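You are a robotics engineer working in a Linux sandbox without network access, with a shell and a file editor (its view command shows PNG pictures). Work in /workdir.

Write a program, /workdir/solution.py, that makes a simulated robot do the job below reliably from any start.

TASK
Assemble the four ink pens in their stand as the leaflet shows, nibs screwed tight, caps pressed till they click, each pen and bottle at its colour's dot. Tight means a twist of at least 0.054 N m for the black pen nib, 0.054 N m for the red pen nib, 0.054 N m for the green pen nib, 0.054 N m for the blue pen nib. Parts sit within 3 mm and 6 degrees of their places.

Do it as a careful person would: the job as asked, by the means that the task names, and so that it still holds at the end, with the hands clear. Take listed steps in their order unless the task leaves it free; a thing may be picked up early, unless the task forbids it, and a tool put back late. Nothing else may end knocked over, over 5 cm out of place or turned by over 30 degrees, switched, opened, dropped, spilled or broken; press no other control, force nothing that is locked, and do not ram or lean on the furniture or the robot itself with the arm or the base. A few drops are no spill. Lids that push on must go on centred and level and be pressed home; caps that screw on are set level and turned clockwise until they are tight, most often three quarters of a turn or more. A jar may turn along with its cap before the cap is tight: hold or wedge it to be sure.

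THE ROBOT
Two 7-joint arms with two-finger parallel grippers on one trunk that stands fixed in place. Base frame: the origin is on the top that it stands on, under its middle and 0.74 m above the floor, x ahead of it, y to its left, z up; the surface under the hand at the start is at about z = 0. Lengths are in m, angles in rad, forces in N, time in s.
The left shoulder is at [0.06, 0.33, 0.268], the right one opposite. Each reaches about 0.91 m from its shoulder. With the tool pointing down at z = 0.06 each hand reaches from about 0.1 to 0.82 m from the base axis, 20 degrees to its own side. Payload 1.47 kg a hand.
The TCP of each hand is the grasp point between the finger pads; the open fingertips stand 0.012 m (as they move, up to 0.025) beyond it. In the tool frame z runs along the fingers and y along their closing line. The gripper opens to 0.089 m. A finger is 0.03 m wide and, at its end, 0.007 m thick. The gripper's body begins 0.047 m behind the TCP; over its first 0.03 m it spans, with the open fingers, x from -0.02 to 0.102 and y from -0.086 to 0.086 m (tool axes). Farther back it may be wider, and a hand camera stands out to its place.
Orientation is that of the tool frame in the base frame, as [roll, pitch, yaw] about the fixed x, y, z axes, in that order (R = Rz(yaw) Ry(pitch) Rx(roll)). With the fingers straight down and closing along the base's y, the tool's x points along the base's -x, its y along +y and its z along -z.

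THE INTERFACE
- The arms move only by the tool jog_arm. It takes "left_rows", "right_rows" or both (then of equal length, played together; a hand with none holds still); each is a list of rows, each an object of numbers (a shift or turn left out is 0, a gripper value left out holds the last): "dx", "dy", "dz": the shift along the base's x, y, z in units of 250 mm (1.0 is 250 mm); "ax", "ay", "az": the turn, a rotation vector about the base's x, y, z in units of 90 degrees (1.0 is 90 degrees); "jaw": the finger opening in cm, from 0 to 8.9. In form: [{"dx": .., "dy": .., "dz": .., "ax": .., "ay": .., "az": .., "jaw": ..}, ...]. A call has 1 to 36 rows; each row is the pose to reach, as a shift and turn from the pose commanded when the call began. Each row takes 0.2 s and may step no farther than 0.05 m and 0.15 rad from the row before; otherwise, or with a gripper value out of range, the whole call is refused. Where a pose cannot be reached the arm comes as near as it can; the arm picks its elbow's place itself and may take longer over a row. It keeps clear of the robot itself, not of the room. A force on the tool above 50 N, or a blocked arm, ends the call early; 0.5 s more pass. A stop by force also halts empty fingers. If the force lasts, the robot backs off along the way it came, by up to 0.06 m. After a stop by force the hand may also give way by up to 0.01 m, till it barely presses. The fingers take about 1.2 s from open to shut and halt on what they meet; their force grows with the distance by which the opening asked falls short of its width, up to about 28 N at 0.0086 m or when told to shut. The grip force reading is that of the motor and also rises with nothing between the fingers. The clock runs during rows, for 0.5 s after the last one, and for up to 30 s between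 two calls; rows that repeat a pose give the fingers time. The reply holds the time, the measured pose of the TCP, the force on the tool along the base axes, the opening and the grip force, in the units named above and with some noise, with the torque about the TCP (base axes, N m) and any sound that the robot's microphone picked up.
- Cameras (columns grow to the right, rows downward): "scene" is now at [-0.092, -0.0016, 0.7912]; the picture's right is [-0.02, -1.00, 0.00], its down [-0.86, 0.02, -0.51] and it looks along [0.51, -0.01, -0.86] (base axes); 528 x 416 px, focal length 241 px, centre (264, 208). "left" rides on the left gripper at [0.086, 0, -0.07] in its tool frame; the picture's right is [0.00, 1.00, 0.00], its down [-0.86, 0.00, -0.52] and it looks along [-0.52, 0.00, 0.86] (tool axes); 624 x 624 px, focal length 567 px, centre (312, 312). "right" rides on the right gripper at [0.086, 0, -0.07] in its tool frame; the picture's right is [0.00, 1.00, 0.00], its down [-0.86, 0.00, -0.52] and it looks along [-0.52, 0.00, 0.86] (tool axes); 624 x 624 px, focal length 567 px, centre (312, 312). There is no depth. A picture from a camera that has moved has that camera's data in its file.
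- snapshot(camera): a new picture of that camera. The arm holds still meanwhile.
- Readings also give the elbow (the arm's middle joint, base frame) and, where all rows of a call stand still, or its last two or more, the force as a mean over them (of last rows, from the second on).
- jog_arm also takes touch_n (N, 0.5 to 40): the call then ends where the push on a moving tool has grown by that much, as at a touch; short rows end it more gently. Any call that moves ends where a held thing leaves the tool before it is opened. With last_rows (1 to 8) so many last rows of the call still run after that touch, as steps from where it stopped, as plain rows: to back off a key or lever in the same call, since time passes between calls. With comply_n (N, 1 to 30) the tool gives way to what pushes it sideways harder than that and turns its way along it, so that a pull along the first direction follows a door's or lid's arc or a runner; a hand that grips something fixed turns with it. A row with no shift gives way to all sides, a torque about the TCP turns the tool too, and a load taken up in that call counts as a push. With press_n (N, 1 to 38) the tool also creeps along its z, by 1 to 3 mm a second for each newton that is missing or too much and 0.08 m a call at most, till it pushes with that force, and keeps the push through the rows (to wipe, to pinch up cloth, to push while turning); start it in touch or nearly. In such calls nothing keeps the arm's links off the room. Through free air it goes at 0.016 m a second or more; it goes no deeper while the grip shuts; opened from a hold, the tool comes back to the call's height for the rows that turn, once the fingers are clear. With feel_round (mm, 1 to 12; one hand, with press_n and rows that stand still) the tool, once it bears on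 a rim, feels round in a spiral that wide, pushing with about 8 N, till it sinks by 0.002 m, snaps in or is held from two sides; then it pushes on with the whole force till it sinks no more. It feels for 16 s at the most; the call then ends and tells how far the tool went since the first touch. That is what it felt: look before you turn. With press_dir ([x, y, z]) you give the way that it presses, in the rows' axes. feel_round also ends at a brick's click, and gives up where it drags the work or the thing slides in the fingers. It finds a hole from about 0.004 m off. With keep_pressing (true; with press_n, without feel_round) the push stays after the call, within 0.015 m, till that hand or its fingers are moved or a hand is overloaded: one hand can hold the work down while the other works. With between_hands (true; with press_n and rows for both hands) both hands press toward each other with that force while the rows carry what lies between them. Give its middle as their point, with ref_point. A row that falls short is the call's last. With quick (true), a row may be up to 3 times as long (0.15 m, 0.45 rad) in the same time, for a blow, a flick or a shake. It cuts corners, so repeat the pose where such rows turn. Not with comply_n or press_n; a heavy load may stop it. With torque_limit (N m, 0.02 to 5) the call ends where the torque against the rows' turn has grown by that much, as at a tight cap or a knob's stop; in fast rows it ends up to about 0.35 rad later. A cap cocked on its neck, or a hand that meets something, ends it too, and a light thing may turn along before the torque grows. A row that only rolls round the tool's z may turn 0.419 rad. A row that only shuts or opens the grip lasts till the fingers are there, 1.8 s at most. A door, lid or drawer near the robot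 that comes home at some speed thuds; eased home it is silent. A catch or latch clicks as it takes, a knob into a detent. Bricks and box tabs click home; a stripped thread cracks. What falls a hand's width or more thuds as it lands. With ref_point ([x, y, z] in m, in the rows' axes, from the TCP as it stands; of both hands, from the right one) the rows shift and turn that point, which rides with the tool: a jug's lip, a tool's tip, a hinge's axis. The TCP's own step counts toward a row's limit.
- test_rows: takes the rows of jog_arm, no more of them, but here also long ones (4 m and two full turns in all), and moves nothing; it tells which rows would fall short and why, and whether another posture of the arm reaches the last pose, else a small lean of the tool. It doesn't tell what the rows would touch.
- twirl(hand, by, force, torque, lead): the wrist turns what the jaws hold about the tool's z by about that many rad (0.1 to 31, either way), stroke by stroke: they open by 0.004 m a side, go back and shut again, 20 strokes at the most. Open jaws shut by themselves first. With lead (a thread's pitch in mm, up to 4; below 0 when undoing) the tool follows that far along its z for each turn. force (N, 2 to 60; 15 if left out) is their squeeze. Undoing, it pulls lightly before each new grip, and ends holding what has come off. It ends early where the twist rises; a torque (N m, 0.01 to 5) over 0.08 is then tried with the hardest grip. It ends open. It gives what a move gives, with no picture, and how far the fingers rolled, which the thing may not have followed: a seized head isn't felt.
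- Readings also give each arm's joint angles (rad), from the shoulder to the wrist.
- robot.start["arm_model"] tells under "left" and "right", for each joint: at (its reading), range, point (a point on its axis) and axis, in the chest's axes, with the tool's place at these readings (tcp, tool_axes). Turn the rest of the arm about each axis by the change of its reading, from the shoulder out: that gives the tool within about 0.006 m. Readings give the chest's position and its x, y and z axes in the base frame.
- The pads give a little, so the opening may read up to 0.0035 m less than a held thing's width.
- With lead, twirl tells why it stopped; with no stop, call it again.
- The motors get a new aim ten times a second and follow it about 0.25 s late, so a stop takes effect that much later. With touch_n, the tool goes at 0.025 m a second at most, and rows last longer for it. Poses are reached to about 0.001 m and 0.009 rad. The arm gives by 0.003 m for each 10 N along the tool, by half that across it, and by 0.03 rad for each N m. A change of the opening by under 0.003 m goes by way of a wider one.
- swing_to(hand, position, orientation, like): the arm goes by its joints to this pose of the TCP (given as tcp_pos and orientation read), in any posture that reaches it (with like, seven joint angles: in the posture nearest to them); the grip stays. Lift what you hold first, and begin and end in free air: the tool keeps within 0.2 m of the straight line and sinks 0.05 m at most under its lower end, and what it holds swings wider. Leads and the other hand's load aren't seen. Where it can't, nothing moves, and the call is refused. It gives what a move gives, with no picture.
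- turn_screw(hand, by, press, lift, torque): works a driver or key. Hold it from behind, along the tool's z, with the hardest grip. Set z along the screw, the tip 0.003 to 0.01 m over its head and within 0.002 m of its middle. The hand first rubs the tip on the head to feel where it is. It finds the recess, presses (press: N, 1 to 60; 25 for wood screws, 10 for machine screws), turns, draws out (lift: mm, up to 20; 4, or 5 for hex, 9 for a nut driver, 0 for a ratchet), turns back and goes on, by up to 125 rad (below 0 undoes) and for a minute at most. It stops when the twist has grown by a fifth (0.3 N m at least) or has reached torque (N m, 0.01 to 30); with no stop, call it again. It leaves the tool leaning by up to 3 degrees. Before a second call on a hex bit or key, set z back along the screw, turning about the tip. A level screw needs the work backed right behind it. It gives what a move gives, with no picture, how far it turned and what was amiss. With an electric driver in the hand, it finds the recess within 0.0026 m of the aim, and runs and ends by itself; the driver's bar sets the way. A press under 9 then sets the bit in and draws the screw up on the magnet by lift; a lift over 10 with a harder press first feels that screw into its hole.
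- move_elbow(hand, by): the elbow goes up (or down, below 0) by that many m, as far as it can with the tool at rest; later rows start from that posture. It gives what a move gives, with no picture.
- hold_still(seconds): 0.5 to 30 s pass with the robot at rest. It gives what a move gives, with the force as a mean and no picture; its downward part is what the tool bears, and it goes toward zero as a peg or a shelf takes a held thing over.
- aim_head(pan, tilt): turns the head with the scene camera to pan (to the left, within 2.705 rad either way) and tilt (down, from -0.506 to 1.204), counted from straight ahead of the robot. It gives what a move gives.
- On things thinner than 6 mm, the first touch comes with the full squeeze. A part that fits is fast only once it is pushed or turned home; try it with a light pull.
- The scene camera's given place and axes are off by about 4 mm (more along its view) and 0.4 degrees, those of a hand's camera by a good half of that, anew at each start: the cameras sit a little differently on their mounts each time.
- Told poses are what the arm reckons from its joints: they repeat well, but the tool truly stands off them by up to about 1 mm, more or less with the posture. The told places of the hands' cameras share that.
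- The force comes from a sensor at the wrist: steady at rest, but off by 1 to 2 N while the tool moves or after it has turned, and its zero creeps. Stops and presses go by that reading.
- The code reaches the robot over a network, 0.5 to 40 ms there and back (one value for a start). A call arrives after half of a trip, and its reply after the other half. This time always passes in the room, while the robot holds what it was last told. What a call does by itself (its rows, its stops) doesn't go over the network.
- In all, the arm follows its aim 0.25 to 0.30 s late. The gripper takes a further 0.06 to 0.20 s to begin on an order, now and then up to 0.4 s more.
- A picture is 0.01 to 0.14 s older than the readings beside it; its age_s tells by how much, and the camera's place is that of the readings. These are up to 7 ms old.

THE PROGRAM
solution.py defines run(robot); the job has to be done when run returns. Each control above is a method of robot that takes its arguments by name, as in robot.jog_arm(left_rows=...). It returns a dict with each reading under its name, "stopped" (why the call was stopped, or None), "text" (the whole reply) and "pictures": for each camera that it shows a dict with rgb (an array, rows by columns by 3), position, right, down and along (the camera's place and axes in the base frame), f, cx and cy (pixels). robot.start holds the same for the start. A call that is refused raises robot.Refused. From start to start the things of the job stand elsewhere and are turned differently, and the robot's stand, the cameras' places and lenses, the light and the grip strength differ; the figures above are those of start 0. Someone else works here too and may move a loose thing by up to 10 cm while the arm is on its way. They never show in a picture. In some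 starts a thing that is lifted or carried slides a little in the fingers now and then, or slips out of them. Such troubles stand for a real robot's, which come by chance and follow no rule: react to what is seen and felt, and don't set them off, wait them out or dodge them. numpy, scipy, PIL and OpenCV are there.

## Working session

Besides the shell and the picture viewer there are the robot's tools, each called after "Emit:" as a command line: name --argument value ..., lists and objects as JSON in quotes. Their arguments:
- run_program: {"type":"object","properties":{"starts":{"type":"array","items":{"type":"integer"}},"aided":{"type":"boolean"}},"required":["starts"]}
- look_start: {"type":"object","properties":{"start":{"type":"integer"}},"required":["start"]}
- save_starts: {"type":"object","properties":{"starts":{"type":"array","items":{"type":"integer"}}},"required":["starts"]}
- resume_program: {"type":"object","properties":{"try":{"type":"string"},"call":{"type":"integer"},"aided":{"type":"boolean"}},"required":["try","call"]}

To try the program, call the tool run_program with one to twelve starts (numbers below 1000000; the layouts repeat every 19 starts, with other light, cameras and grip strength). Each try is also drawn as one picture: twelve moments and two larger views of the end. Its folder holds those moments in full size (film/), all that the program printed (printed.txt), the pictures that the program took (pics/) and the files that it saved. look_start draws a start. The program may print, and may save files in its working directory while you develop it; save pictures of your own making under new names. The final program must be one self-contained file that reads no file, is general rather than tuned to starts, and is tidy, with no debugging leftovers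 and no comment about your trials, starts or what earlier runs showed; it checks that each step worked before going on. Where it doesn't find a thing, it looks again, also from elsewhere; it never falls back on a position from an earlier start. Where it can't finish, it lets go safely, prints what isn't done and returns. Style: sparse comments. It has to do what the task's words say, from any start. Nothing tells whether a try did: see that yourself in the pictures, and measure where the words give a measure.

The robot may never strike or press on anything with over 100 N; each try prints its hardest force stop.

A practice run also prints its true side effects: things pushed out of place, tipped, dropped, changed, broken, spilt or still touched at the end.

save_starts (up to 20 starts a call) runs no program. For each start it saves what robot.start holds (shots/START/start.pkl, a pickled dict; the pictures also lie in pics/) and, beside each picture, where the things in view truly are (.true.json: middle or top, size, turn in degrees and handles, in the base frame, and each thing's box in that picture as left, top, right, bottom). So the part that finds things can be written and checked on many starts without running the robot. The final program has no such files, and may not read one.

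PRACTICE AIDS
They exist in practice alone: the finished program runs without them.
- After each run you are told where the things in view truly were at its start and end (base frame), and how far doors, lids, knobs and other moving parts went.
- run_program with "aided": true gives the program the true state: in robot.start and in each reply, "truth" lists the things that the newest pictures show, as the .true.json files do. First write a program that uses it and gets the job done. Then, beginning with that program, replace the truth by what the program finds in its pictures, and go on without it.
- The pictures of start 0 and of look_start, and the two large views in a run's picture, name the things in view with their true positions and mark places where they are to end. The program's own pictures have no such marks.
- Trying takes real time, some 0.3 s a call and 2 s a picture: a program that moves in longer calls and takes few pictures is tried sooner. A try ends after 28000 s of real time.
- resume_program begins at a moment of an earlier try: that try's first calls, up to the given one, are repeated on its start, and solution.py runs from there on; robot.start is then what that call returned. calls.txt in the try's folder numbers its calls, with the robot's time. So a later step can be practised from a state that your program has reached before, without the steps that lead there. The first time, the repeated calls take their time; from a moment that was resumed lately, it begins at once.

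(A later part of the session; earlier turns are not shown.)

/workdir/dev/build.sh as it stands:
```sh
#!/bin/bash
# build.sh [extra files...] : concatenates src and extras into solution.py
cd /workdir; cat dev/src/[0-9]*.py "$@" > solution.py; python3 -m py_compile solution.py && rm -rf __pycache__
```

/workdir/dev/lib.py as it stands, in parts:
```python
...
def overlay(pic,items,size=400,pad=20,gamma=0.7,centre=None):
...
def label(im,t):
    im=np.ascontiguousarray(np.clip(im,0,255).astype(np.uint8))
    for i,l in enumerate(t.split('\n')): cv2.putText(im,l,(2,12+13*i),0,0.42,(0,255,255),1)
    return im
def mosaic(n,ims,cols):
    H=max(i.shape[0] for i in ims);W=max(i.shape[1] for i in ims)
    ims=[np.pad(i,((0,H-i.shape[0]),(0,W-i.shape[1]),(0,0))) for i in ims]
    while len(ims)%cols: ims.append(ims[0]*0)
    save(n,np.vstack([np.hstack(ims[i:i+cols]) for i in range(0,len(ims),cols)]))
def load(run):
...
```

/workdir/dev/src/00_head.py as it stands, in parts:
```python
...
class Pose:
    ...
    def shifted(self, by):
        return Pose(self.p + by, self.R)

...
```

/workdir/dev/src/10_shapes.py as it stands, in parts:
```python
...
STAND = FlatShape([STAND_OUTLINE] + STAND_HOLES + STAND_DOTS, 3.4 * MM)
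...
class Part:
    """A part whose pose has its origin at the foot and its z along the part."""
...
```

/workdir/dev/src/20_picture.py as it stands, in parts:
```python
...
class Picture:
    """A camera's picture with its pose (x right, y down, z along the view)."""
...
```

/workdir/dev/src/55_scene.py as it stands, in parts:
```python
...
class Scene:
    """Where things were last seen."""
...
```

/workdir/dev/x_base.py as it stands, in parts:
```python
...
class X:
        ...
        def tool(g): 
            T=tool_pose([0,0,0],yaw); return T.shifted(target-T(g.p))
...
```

```bash
cd /workdir; grep -v spotted runs/011_start1/log.txt | cut -c1-250 | head -150; tail -1 runs/011_start1/log.txt
```

```text
   2    5.0   elbow {'hand': 'right', 'by': 0.026003354909216347} [0.016, -0.689, -0.232, 2.327, -0.147, 1.494, -1.395]
  19   24.9 cal left [-1.99 -1.07  1.58] [-1.48 -1.1   0.07] [307.04 -79.63  28.68] 0.003 0.971 5
  23   33.7   elbow {'hand': 'left', 'by': 0.025953231687020906} [0.499, -0.677, -0.23, 2.231, 0.199, 1.564, -1.55]
  37   53.1 cal right [-0.61 -0.17  0.21] [ 0.15  1.38 -0.56] [305.6  -80.65  27.39] 0.001 0.992 5
  41   61.4   elbow {'hand': 'right', 'by': 0.03545002606998915} [-0.103, -0.689, -0.218, 2.243, 0.202, 1.573, -1.562]
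  48   69.5 INSTALL (barrel black) 0
  48   69.5  plans [(np.float64(0.1), 'left', 2.67, 0.0)]
  51   84.7   confirm black-barrel@[422.9 254.4  48.3] t0 [-0.17 -0.16  0.  ] 0.860 0.934 0.905
  54   88.9  shut 0.017 [-0.26  0.3  80.51] [ 0.  -0.1  0.6]
  57   94.5   true in hand [-0.13  0.19 -0.29] tilt 0
  57   94.5  in hand [-0.41 -0.08 -0.13 -0.64] 0.663 [-0.69  0.06 -0.51 -1.73] 0.911
  57   94.5  drift [ 0.13 -0.11  0.1 ] 0.883
  59   97.7  lowered 6.730 4.500 [-0.3  0.9  0.1]
  62  100.2   confirm black-barrel@[306.8  -1.6  48. ] t0 [ 0.31 -0.11  0.1 ] 0.805 0.918 0.944
  62  100.2 INSTALL (barrel red) 0
  62  100.2  plans [(np.float64(0.1), 'left', 2.69, 0.0)]
  64  104.1   confirm red-barrel@[470.  232.1  48.3] t0 [-0.31 -0.17  0.01] 0.862 0.937 0.915
  67  108.4  shut 0.017 [-0.79 -0.03 80.31] [ 0.  -0.3 -0.3]
  70  113.9   true in hand [ 0.27  0.18 -0.29] tilt 0
  70  113.9  in hand [-0.42  0.03 -0.2  -0.96] 0.920 [-0.39  0.06 -0.28 -2.84] 0.920
  70  113.9  drift [-0.21 -0.27 -0.05] 0.932
  72  116.3  lowered 23.811 4.500 [ 0.2 -0.3 -0.4]
  73  134.5  felt 4.813 .0279, -0.3178, 0.5519] | left joints allow a turn about the tool's z of: [2.618, -4.189] | the left tool went since the first touch: [-0.0013, -0.0003, -0.0002] | chest position: [-0.0002, -0.0, 0.2681] | chest axes: [[1.0, 0
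  76  137.4   confirm red-barrel@[307.  -53.6  48. ] t0 [-0.37  0.37  0.17] 0.837 0.952 0.932
  76  137.4 INSTALL (barrel green) 0
  76  137.4  plans [(np.float64(0.1), 'left', 1.66, 0.0)]
  78  141.3   confirm green-barrel@[329.  299.   48.1] t0 [-0.69  0.33  0.08] 0.845 0.933 0.881
  81  145.6  shut 0.017 [-0.39  0.14 80.68] [-0.6  0.5  0.5]
  84  151.5   true in hand [ 0.71  0.64 -0.27] tilt 1
  84  151.5  in hand [-0.25  0.19 -0.07 -0.3 ] 0.776 [ 0.32 -0.23 -0.87  0.88] 0.727
  84  151.5  drift [-0.27 -0.04  0.05] 0.918
  86  154.7  lowered 6.212 4.500 [ 0.4 -0.3  0.5]
  89  157.4   confirm green-barrel@[ 307.1 -105.6   48. ] t0 [-0.59  0.05  0.07] 0.858 0.909 0.950
  89  157.4 INSTALL (barrel blue) 0
  89  157.4  plans [(np.float64(0.1), 'left', 2.71, 0.0)]
  91  161.5   confirm blue-barrel@[375.9 276.6  48.2] t0 [-0.68  0.34 -0.03] 0.829 0.936 0.914
  94  165.6  shut 0.017 [ 0.14 -0.15 80.67] [ 0.  -0.4  0.5]
  97  171.5   true in hand [ 0.31 -0.19 -0.75] tilt 1
  97  171.5  in hand [ 0.   -0.05 -0.06  0.46] 0.519 [-0.41  0.06 -1.63 20.39] 0.907
  97  171.5  drift [-0.51 -0.22  0.21] 0.951
  99  174.7  lowered 7.287 4.500 [-0.4  0.3  0.3]
 102  177.4   confirm blue-barrel@[ 307.3 -157.6   48. ] t0 [-0.35 -0.11  0.1 ] 0.859 0.913 0.959
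 102  177.4 INSTALL (cartridge black) 0
 102  177.4  plans [(np.float64(0.0), 'left', 2.7, 0.0)]
 104  180.8   confirm black-cartridge@[353.4 229.7  44.1] t0 [-0.02  0.45  0.01] 0.455 0.927 0.922
 107  185.1  shut 0.009 [ 0.56 -0.45 82.95] [0.2 0.3 0. ]
 110  189.6   true in hand [-1.4   0.62  0.08] tilt 1
 110  189.6  in hand [0.13 0.06 0.02 0.55] 0.710 [ 0.29  0.04 -1.84 -3.97] 0.881
 110  189.6  drift [ 0.33 -0.2   0.01] 0.921
 112  193.8  lowered 34.811 34.725 [ 0.4 -0.9  0. ]
 115  196.2   confirm black-cartridge@[306.8  -1.6  66. ] t0 [-0.5  -0.39  0.02] 0.193 0.845 0.947
 115  196.2 NOT CONFIRMED
 115  196.2 INSTALL (cartridge red) 0
 115  196.2  plans [(np.float64(0.02), 'left', 1.65, 0.0)]
 117  198.8   confirm red-cartridge@[306.5 252.2  44. ] t0 [-0.36 -0.06  0.01] 0.427 0.923 0.913
 120  203.1  shut 0.009 [ 0.09  0.16 83.19] [-0.2  0.1  0.3]
 123  208.2   true in hand [ 0.48  0.37 -0.08] tilt 1
 123  208.2  in hand [-0.07 -0.12 -0.09  0.28] 0.837 [ 0.82 -0.15 -1.05 17.04] 0.892
 123  208.2  drift [ 0.27 -0.27 -0.01] 0.963
 125  212.5  lowered 32.314 32.663 [-0.4  0.2 -0.4]
 128  215.0   confirm red-cartridge@[307.  -53.6  66. ] t0 [-0.45  0.23  0.08] 0.190 0.866 0.946
 128  215.0 NOT CONFIRMED
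 128  215.0 INSTALL (cartridge green) 0
 128  215.0  plans [(np.float64(0.0), 'left', 2.7, 0.0)]
 130  217.7   confirm green-cartridge@[447.6 185.2  44. ] t0 [-0.85  0.18  0.04] 0.556 0.937 0.954
 133  222.0  shut 0.009 [-0.37 -0.55 82.93] [-0.1  0.1  0.1]
 136  227.1   true in hand [ 0.13  0.73 -0.21] tilt 0
 136  227.1  in hand [-0.41 -0.25 -0.25 -0.03] 0.836 [ 0.52 -0.38 -1.31 21.43] 0.915
 136  227.1  drift [ 0.18 -0.26 -0.01] 0.979
 138  231.2  lowered 32.338 33.116 [ 0.  -0.2  0. ]
 141  233.7   confirm green-cartridge@[ 307.1 -105.6   66. ] t0 [-0.17 -0.07  0.05] 0.030 0.867 0.876
 141  233.7 NOT CONFIRMED
 141  233.7 INSTALL (cartridge blue) 0
 141  233.7  plans [(np.float64(0.0), 'left', 2.7, 0.0)]
 143  236.7   confirm blue-cartridge@[400.4 207.4  44.1] t0 [-0.2   0.45 -0.  ] 0.316 0.928 0.828
 146  240.9  shut 0.009 [-0.15 -0.12 82.91] [-0.3 -0.1  0. ]
 149  246.5   true in hand [-0.54  0.72  0.6 ] tilt 1
 149  246.5  in hand [ 0.05 -0.03 -0.01  0.38] 0.672 [ -0.73  -0.3   -0.63 -23.25] 0.848
 149  246.5  drift [-0.03 -0.03  0.01] 1.000
 151  250.6  lowered 33.416 33.860 [-0.1  0.3  0. ]
 154  253.1   confirm blue-cartridge@[ 307.3 -157.6   66. ] t0 [-0.76 -0.23  0.03] -0.012 0.840 0.899
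 154  253.1 NOT CONFIRMED
 154  253.1 INSTALL (nib black) 0
 154  253.1  plans [(np.float64(0.93), 'right', 1.48, 0.0)]
 157  263.3   confirm black-nib@[ 380.6 -325.1   21.1] t0 [-0.9   0.2  -0.04] 0.568 0.754 0.953
 160  269.8  shut 0.015 [ 0.39  0.47 31.73] [-0.1 -0.1  0.6]
 163  277.7   true in hand [-2.51 -1.18 -0.72] tilt 0
 163  277.7  in hand [ 0.03  0.4   0.01 -0.  ] 0.433 [-0.12 -0.48 -2.54  9.28] 0.705
 163  277.7  drift [-0.08  0.11  0.01] 0.972
 165  280.4  lowered 91.522 87.900 [-0.3  0.3  0.7]
 166  297.6  felt 89.422  [0.0799, -0.2898, 0.562] | right joints allow a turn about the tool's z of: [3.665, -2.269] | the right tool went since the first touch: [0.0, -0.0005, -0.0018] | chest position: [-0.0002, -0.0, 0.2681] | chest axes: [[1.0, 
 167  368.5   ! twirl [] the twist at the wrist rose to the torque asked for
 167  368.5  twirl 18.151 the twist at the wrist rose to the torque asked for
 170  371.3   confirm black-nib@[306.8  -1.6 107. ] t0 [ 0.18 -0.47 -0.08] 0.618 0.942 0.907
 170  371.3 INSTALL (nib red) 0
 170  371.3  plans [(np.float64(0.33), 'right', 1.96, 0.0)]
 172  374.4   confirm red-nib@[ 341.6 -349.    33.1] t0 [-0.73 -0.36 -0.04] 0.703 0.811 0.930
 175  380.3  shut 0.015 [-0.07 -0.04 31.07] [ 0.4 -0.2  0. ]
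 178  387.3   true in hand [-2.36 -1.03  0.14] tilt 0
 178  387.3  in hand [-0.08  0.11 -0.07  0.09] 0.369 [ -0.48  -0.28  -1.16 -10.55] 0.662
 178  387.3  drift [ 0.3  -0.36  0.02] 0.988
 180  390.1  lowered 90.499 87.900 [-0.1  0.3  0.9]
 181  459.6   ! twirl [] the twist at the wrist rose to the torque asked for
 181  459.6  twirl 18.431 the twist at the wrist rose to the torque asked for
 184  462.4   confirm red-nib@[307.  -53.6 107. ] t0 [ 0.05 -0.16  0.  ] 0.660 0.962 0.868
 184  462.4 INSTALL (nib green) 0
 184  462.4  plans [(np.float64(0.66), 'right', -2.68, 0.0)]
 186  465.7   confirm green-nib@[ 283.4 -376.2   33. ] t0 [-0.04  0.15 -0.02] 0.700 0.786 0.825
 189  471.7  shut 0.015 [ 0.28  0.22 31.13] [-0.3 -0.5 -0.5]
 192  476.3   true in hand [-0.14 -1.56 -0.22] tilt 0
 192  476.3  in hand [-0.16 -0.15 -0.03 -0.4 ] 0.676 [ 0.44 -0.28 -0.99  0.91] 0.692
 192  476.3  drift [ 0.16 -0.1   0.02] 0.928
 194  479.1  lowered 89.106 87.900 [-0.2 -0.1  0.6]
 195  549.4   ! twirl [] the twist at the wrist rose to the torque asked for
 195  549.4  twirl 18.867 the twist at the wrist rose to the torque asked for
 198  552.3   confirm green-nib@[ 307.1 -105.6  107. ] t0 [-0.24 -0.48 -0.05] 0.610 0.954 0.872
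 198  552.3 INSTALL (nib blue) 0
 198  552.3  plans [(np.float64(2.12), 'right', -3.11, 0.5)]
 200  555.6   confirm blue-nib@[ 181.5 -324.1   21.1] t0 [-0.72  0.16 -0.02] 0.725 1.000 0.912
 203  562.5  shut 0.015 [ 7.54 -0.19 29.81] [ 0.  -0.4  1.1]
 206  568.5   true in hand [-0.82 -0.56  0.19] tilt 0
 206  568.5  in hand [ 0.17 -0.3   0.13 -0.14] 0.786 [ 0.19 -0.29  0.13 -6.87] 0.786
 206  568.5  drift [-0.28  0.07 -0.  ] 1.000
 208  571.3  lowered 89.069 87.900 [-0.2 -0.3  1.2]
 209  582.4   ! twirl [] the twist at the wrist rose to the torque asked for
 209  582.4  twirl 0.017 the twist at the wrist rose to the torque asked for
 211  585.3 TROUBLE (nib blue) it did not screw tight
 213  586.9 INSTALL (nib blue) 1
 214  590.3   ! jog_arm [] stopped in row 12 (right hand): the arm was blocked (arm near the robot's body); the commanded pose is now the measured one
 214  590.3 view: the right arm did not arrive (stopped in row 12 (right hand): the arm was blocked (arm near the robot's body); the commanded pose is now the measured one)
 216  591.7 no view right [ 0.18 -0.32  0.02] 1.600
 220  598.0 no view right [ 0.18 -0.32  0.02] 4.400
 224  608.1 no view right [ 0.19 -0.31  0.02] 1.846
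 232  621.3   elbow {'hand': 'right', 'by': 0.03301305950093525} [-0.953, -0.44, -0.433, 2.424, -0.073, 1.239, 0.801]
 239  634.6 TROUBLE (nib blue) there is no room to grasp it
 241  637.3 INSTALL (nib blue) 2
 247  647.5 TROUBLE (nib blue) there is no room to grasp it
 249  650.3 INSTALL (nib blue) 3
 252  660.2   elbow {'hand': 'left', 'by': 0.03156577599534621} [1.616, -0.82, 0.173, 2.717, -0.033, 1.218, -1.663]
 271  687.5   elbow {'hand': 'left', 'by': 0.05963204975045944} [0.133, -0.717, -0.236, 2.337, -0.155, 1.511, -1.278]
 293  729.6   elbow {'hand': 'right', 'by': 0.025072047780125062} [-0.183, -0.492, -0.393, 2.175, -0.18, 1.428, -1.744]
 302  745.4   elbow {'hand': 'right', 'by': 0.030365935710759795} [1.122, -1.208, 0.101, 2.845, -0.026, 1.6, -0.913]
 303  745.4 no view right [ 0.19 -0.31  0.02] 1.830
 307  753.5   elbow {'hand': 'right', 'by': 0.03947903327670432} [-0.286, -0.473, -0.312, 2.175, -0.141, 1.422, -1.785]
 320  772.8  plans [(np.float64(0.55), 'right', 1.92, 0.52)]
 322  778.5   confirm blue-nib@[135.1  18.9   7.5] t90 [0.02 0.01 0.  ] 0.000 1.000 0.000
 322  778.5 TROUBLE (nib blue) it is no longer where it was
 324  781.0 INSTALL (nib blue) 4
 332  797.1 view: the left arm did not arrive (None)
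 336  804.1   elbow {'hand': 'left', 'by': 0.02684815868165613} [1.129, -0.599, 0.243, 2.222, -0.187, 1.401, 1.288]
 508 1111.4 END done 11 real 1132.259 cpu 59.772
```

```bash
cd /workdir/dev
cat >> lib.py <<'E'
def load2(run):
    run=glob.glob(f'/workdir/runs/{run}')[0] if not run.startswith('/') else run
    D=pickle.load(open(run+'/data.pkl','rb'));E={e['n']:e for e in D['pics']}
    def get(n):
        e=E[n];c=D[e['side']];d=dict(e['data']);d['rgb']=cv2.imdecode(d['rgb'],1)
        p=Picture(d,types.SimpleNamespace(side=e['side'],mount=Pose(c['mp'],c['mR']),offset=c['offset'],white=c['white'],calibrated=True,opening=e['opening'],told=Pose(e['p'],e['R']),held=None))
        p.n=n;p.truth=e['truth'];p.T=p.tool.shifted(c['offset']);p.held=e['held'] and Part(*e['held'][0],Pose(*e['held'][1]))
        if e['scene']:
            s=e['scene'];S=p.scene=Scene(None);S.fixtures={k:Pose(*v) for k,v in s['fix'].items()};S.parts={k:Part(*k,Pose(*v)) for k,v in s['parts'].items()};S.seated=s['seated'];S.places=s['places']
        return p
    return D,E,get
E
cat > v4.py <<'E'
from lib import *
D,E,get=load2('011_start1');ims=[]
for n in (57,97,110,136,149,163,178,192):
    p=get(n);h=p.held
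    ims.append(label(overlay(p,[(h.shape,p.T@h.pose),(STAND,p.scene.stand)],460,40,0.55,1),str(n)))
mosaic('v4',ims,4)
E
python3 v4.py
```

```text
(no output)
```

View /workdir/pics/v4.png

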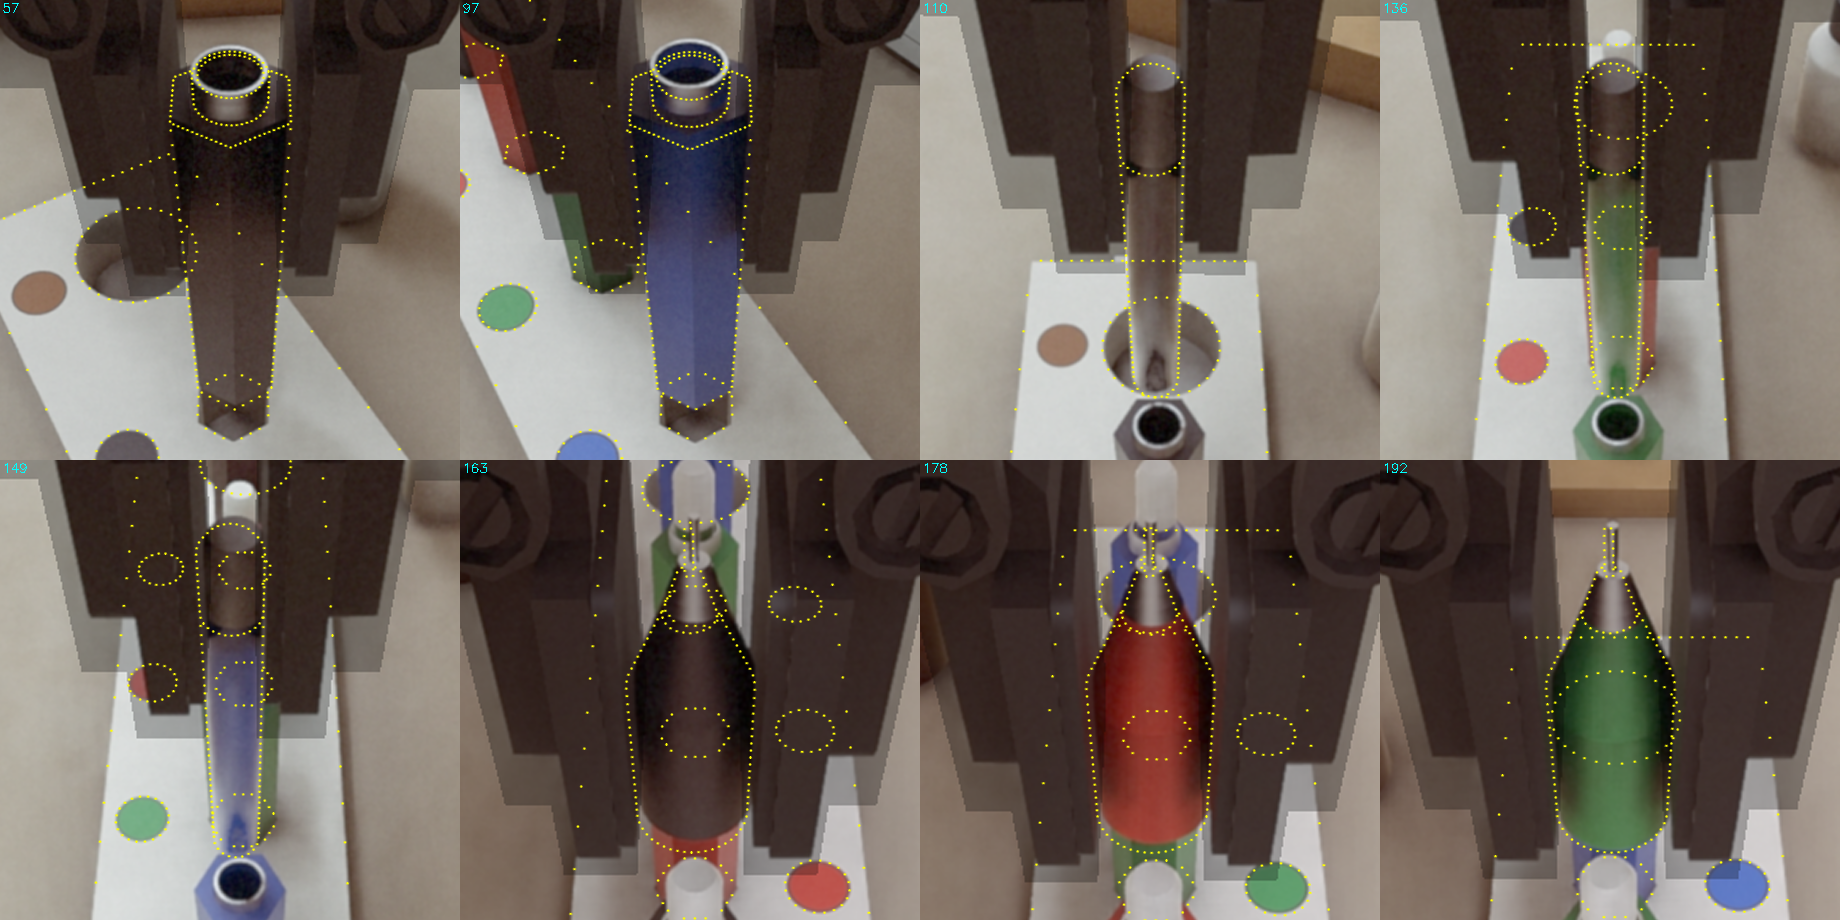

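```bash
cd /workdir && ls dev dev/src runs && wc -l dev/src/*.py && cat dev/build.sh
```

```text
dev:
base0.py
build.sh
c1.py
cal0.npy
lib.py
mos.py
src
t1.py
t2.py
t3.py
t4.py
t5.py
t6.py
t7.py
t8.py
tab.py
v0.py
v1.py
v2.py
v3.py
v4.py
vis0.py
x_base.py
x_collect.py
x_log.py
x_phys1.py
x_phys2.py

dev/src:
00_head.py
10_shapes.py
20_picture.py
30_find.py
35_parts.py
40_arm.py
50_plan.py
55_scene.py
60_hands.py
70_job.py

runs:
002_start1
003_start0
004_start0
005_start0
006_start0
007_start0
007_start17
007_start9
008_start1
008_start10
008_start11
008_start13
008_start14
008_start15
008_start5
008_start6
008_start7
008_start8
009_start0
010_start0
011_start1
  112 dev/src/00_head.py
  152 dev/src/10_shapes.py
  180 dev/src/20_picture.py
   85 dev/src/30_find.py
  175 dev/src/35_parts.py
  201 dev/src/40_arm.py
  169 dev/src/50_plan.py
  167 dev/src/55_scene.py
  147 dev/src/60_hands.py
  298 dev/src/70_job.py
 1686 total
#!/bin/bash
# build.sh [extra files...] : concatenates src and extras into solution.py
cd /workdir; cat dev/src/[0-9]*.py "$@" > solution.py; python3 -m py_compile solution.py && rm -rf __pycache__
```

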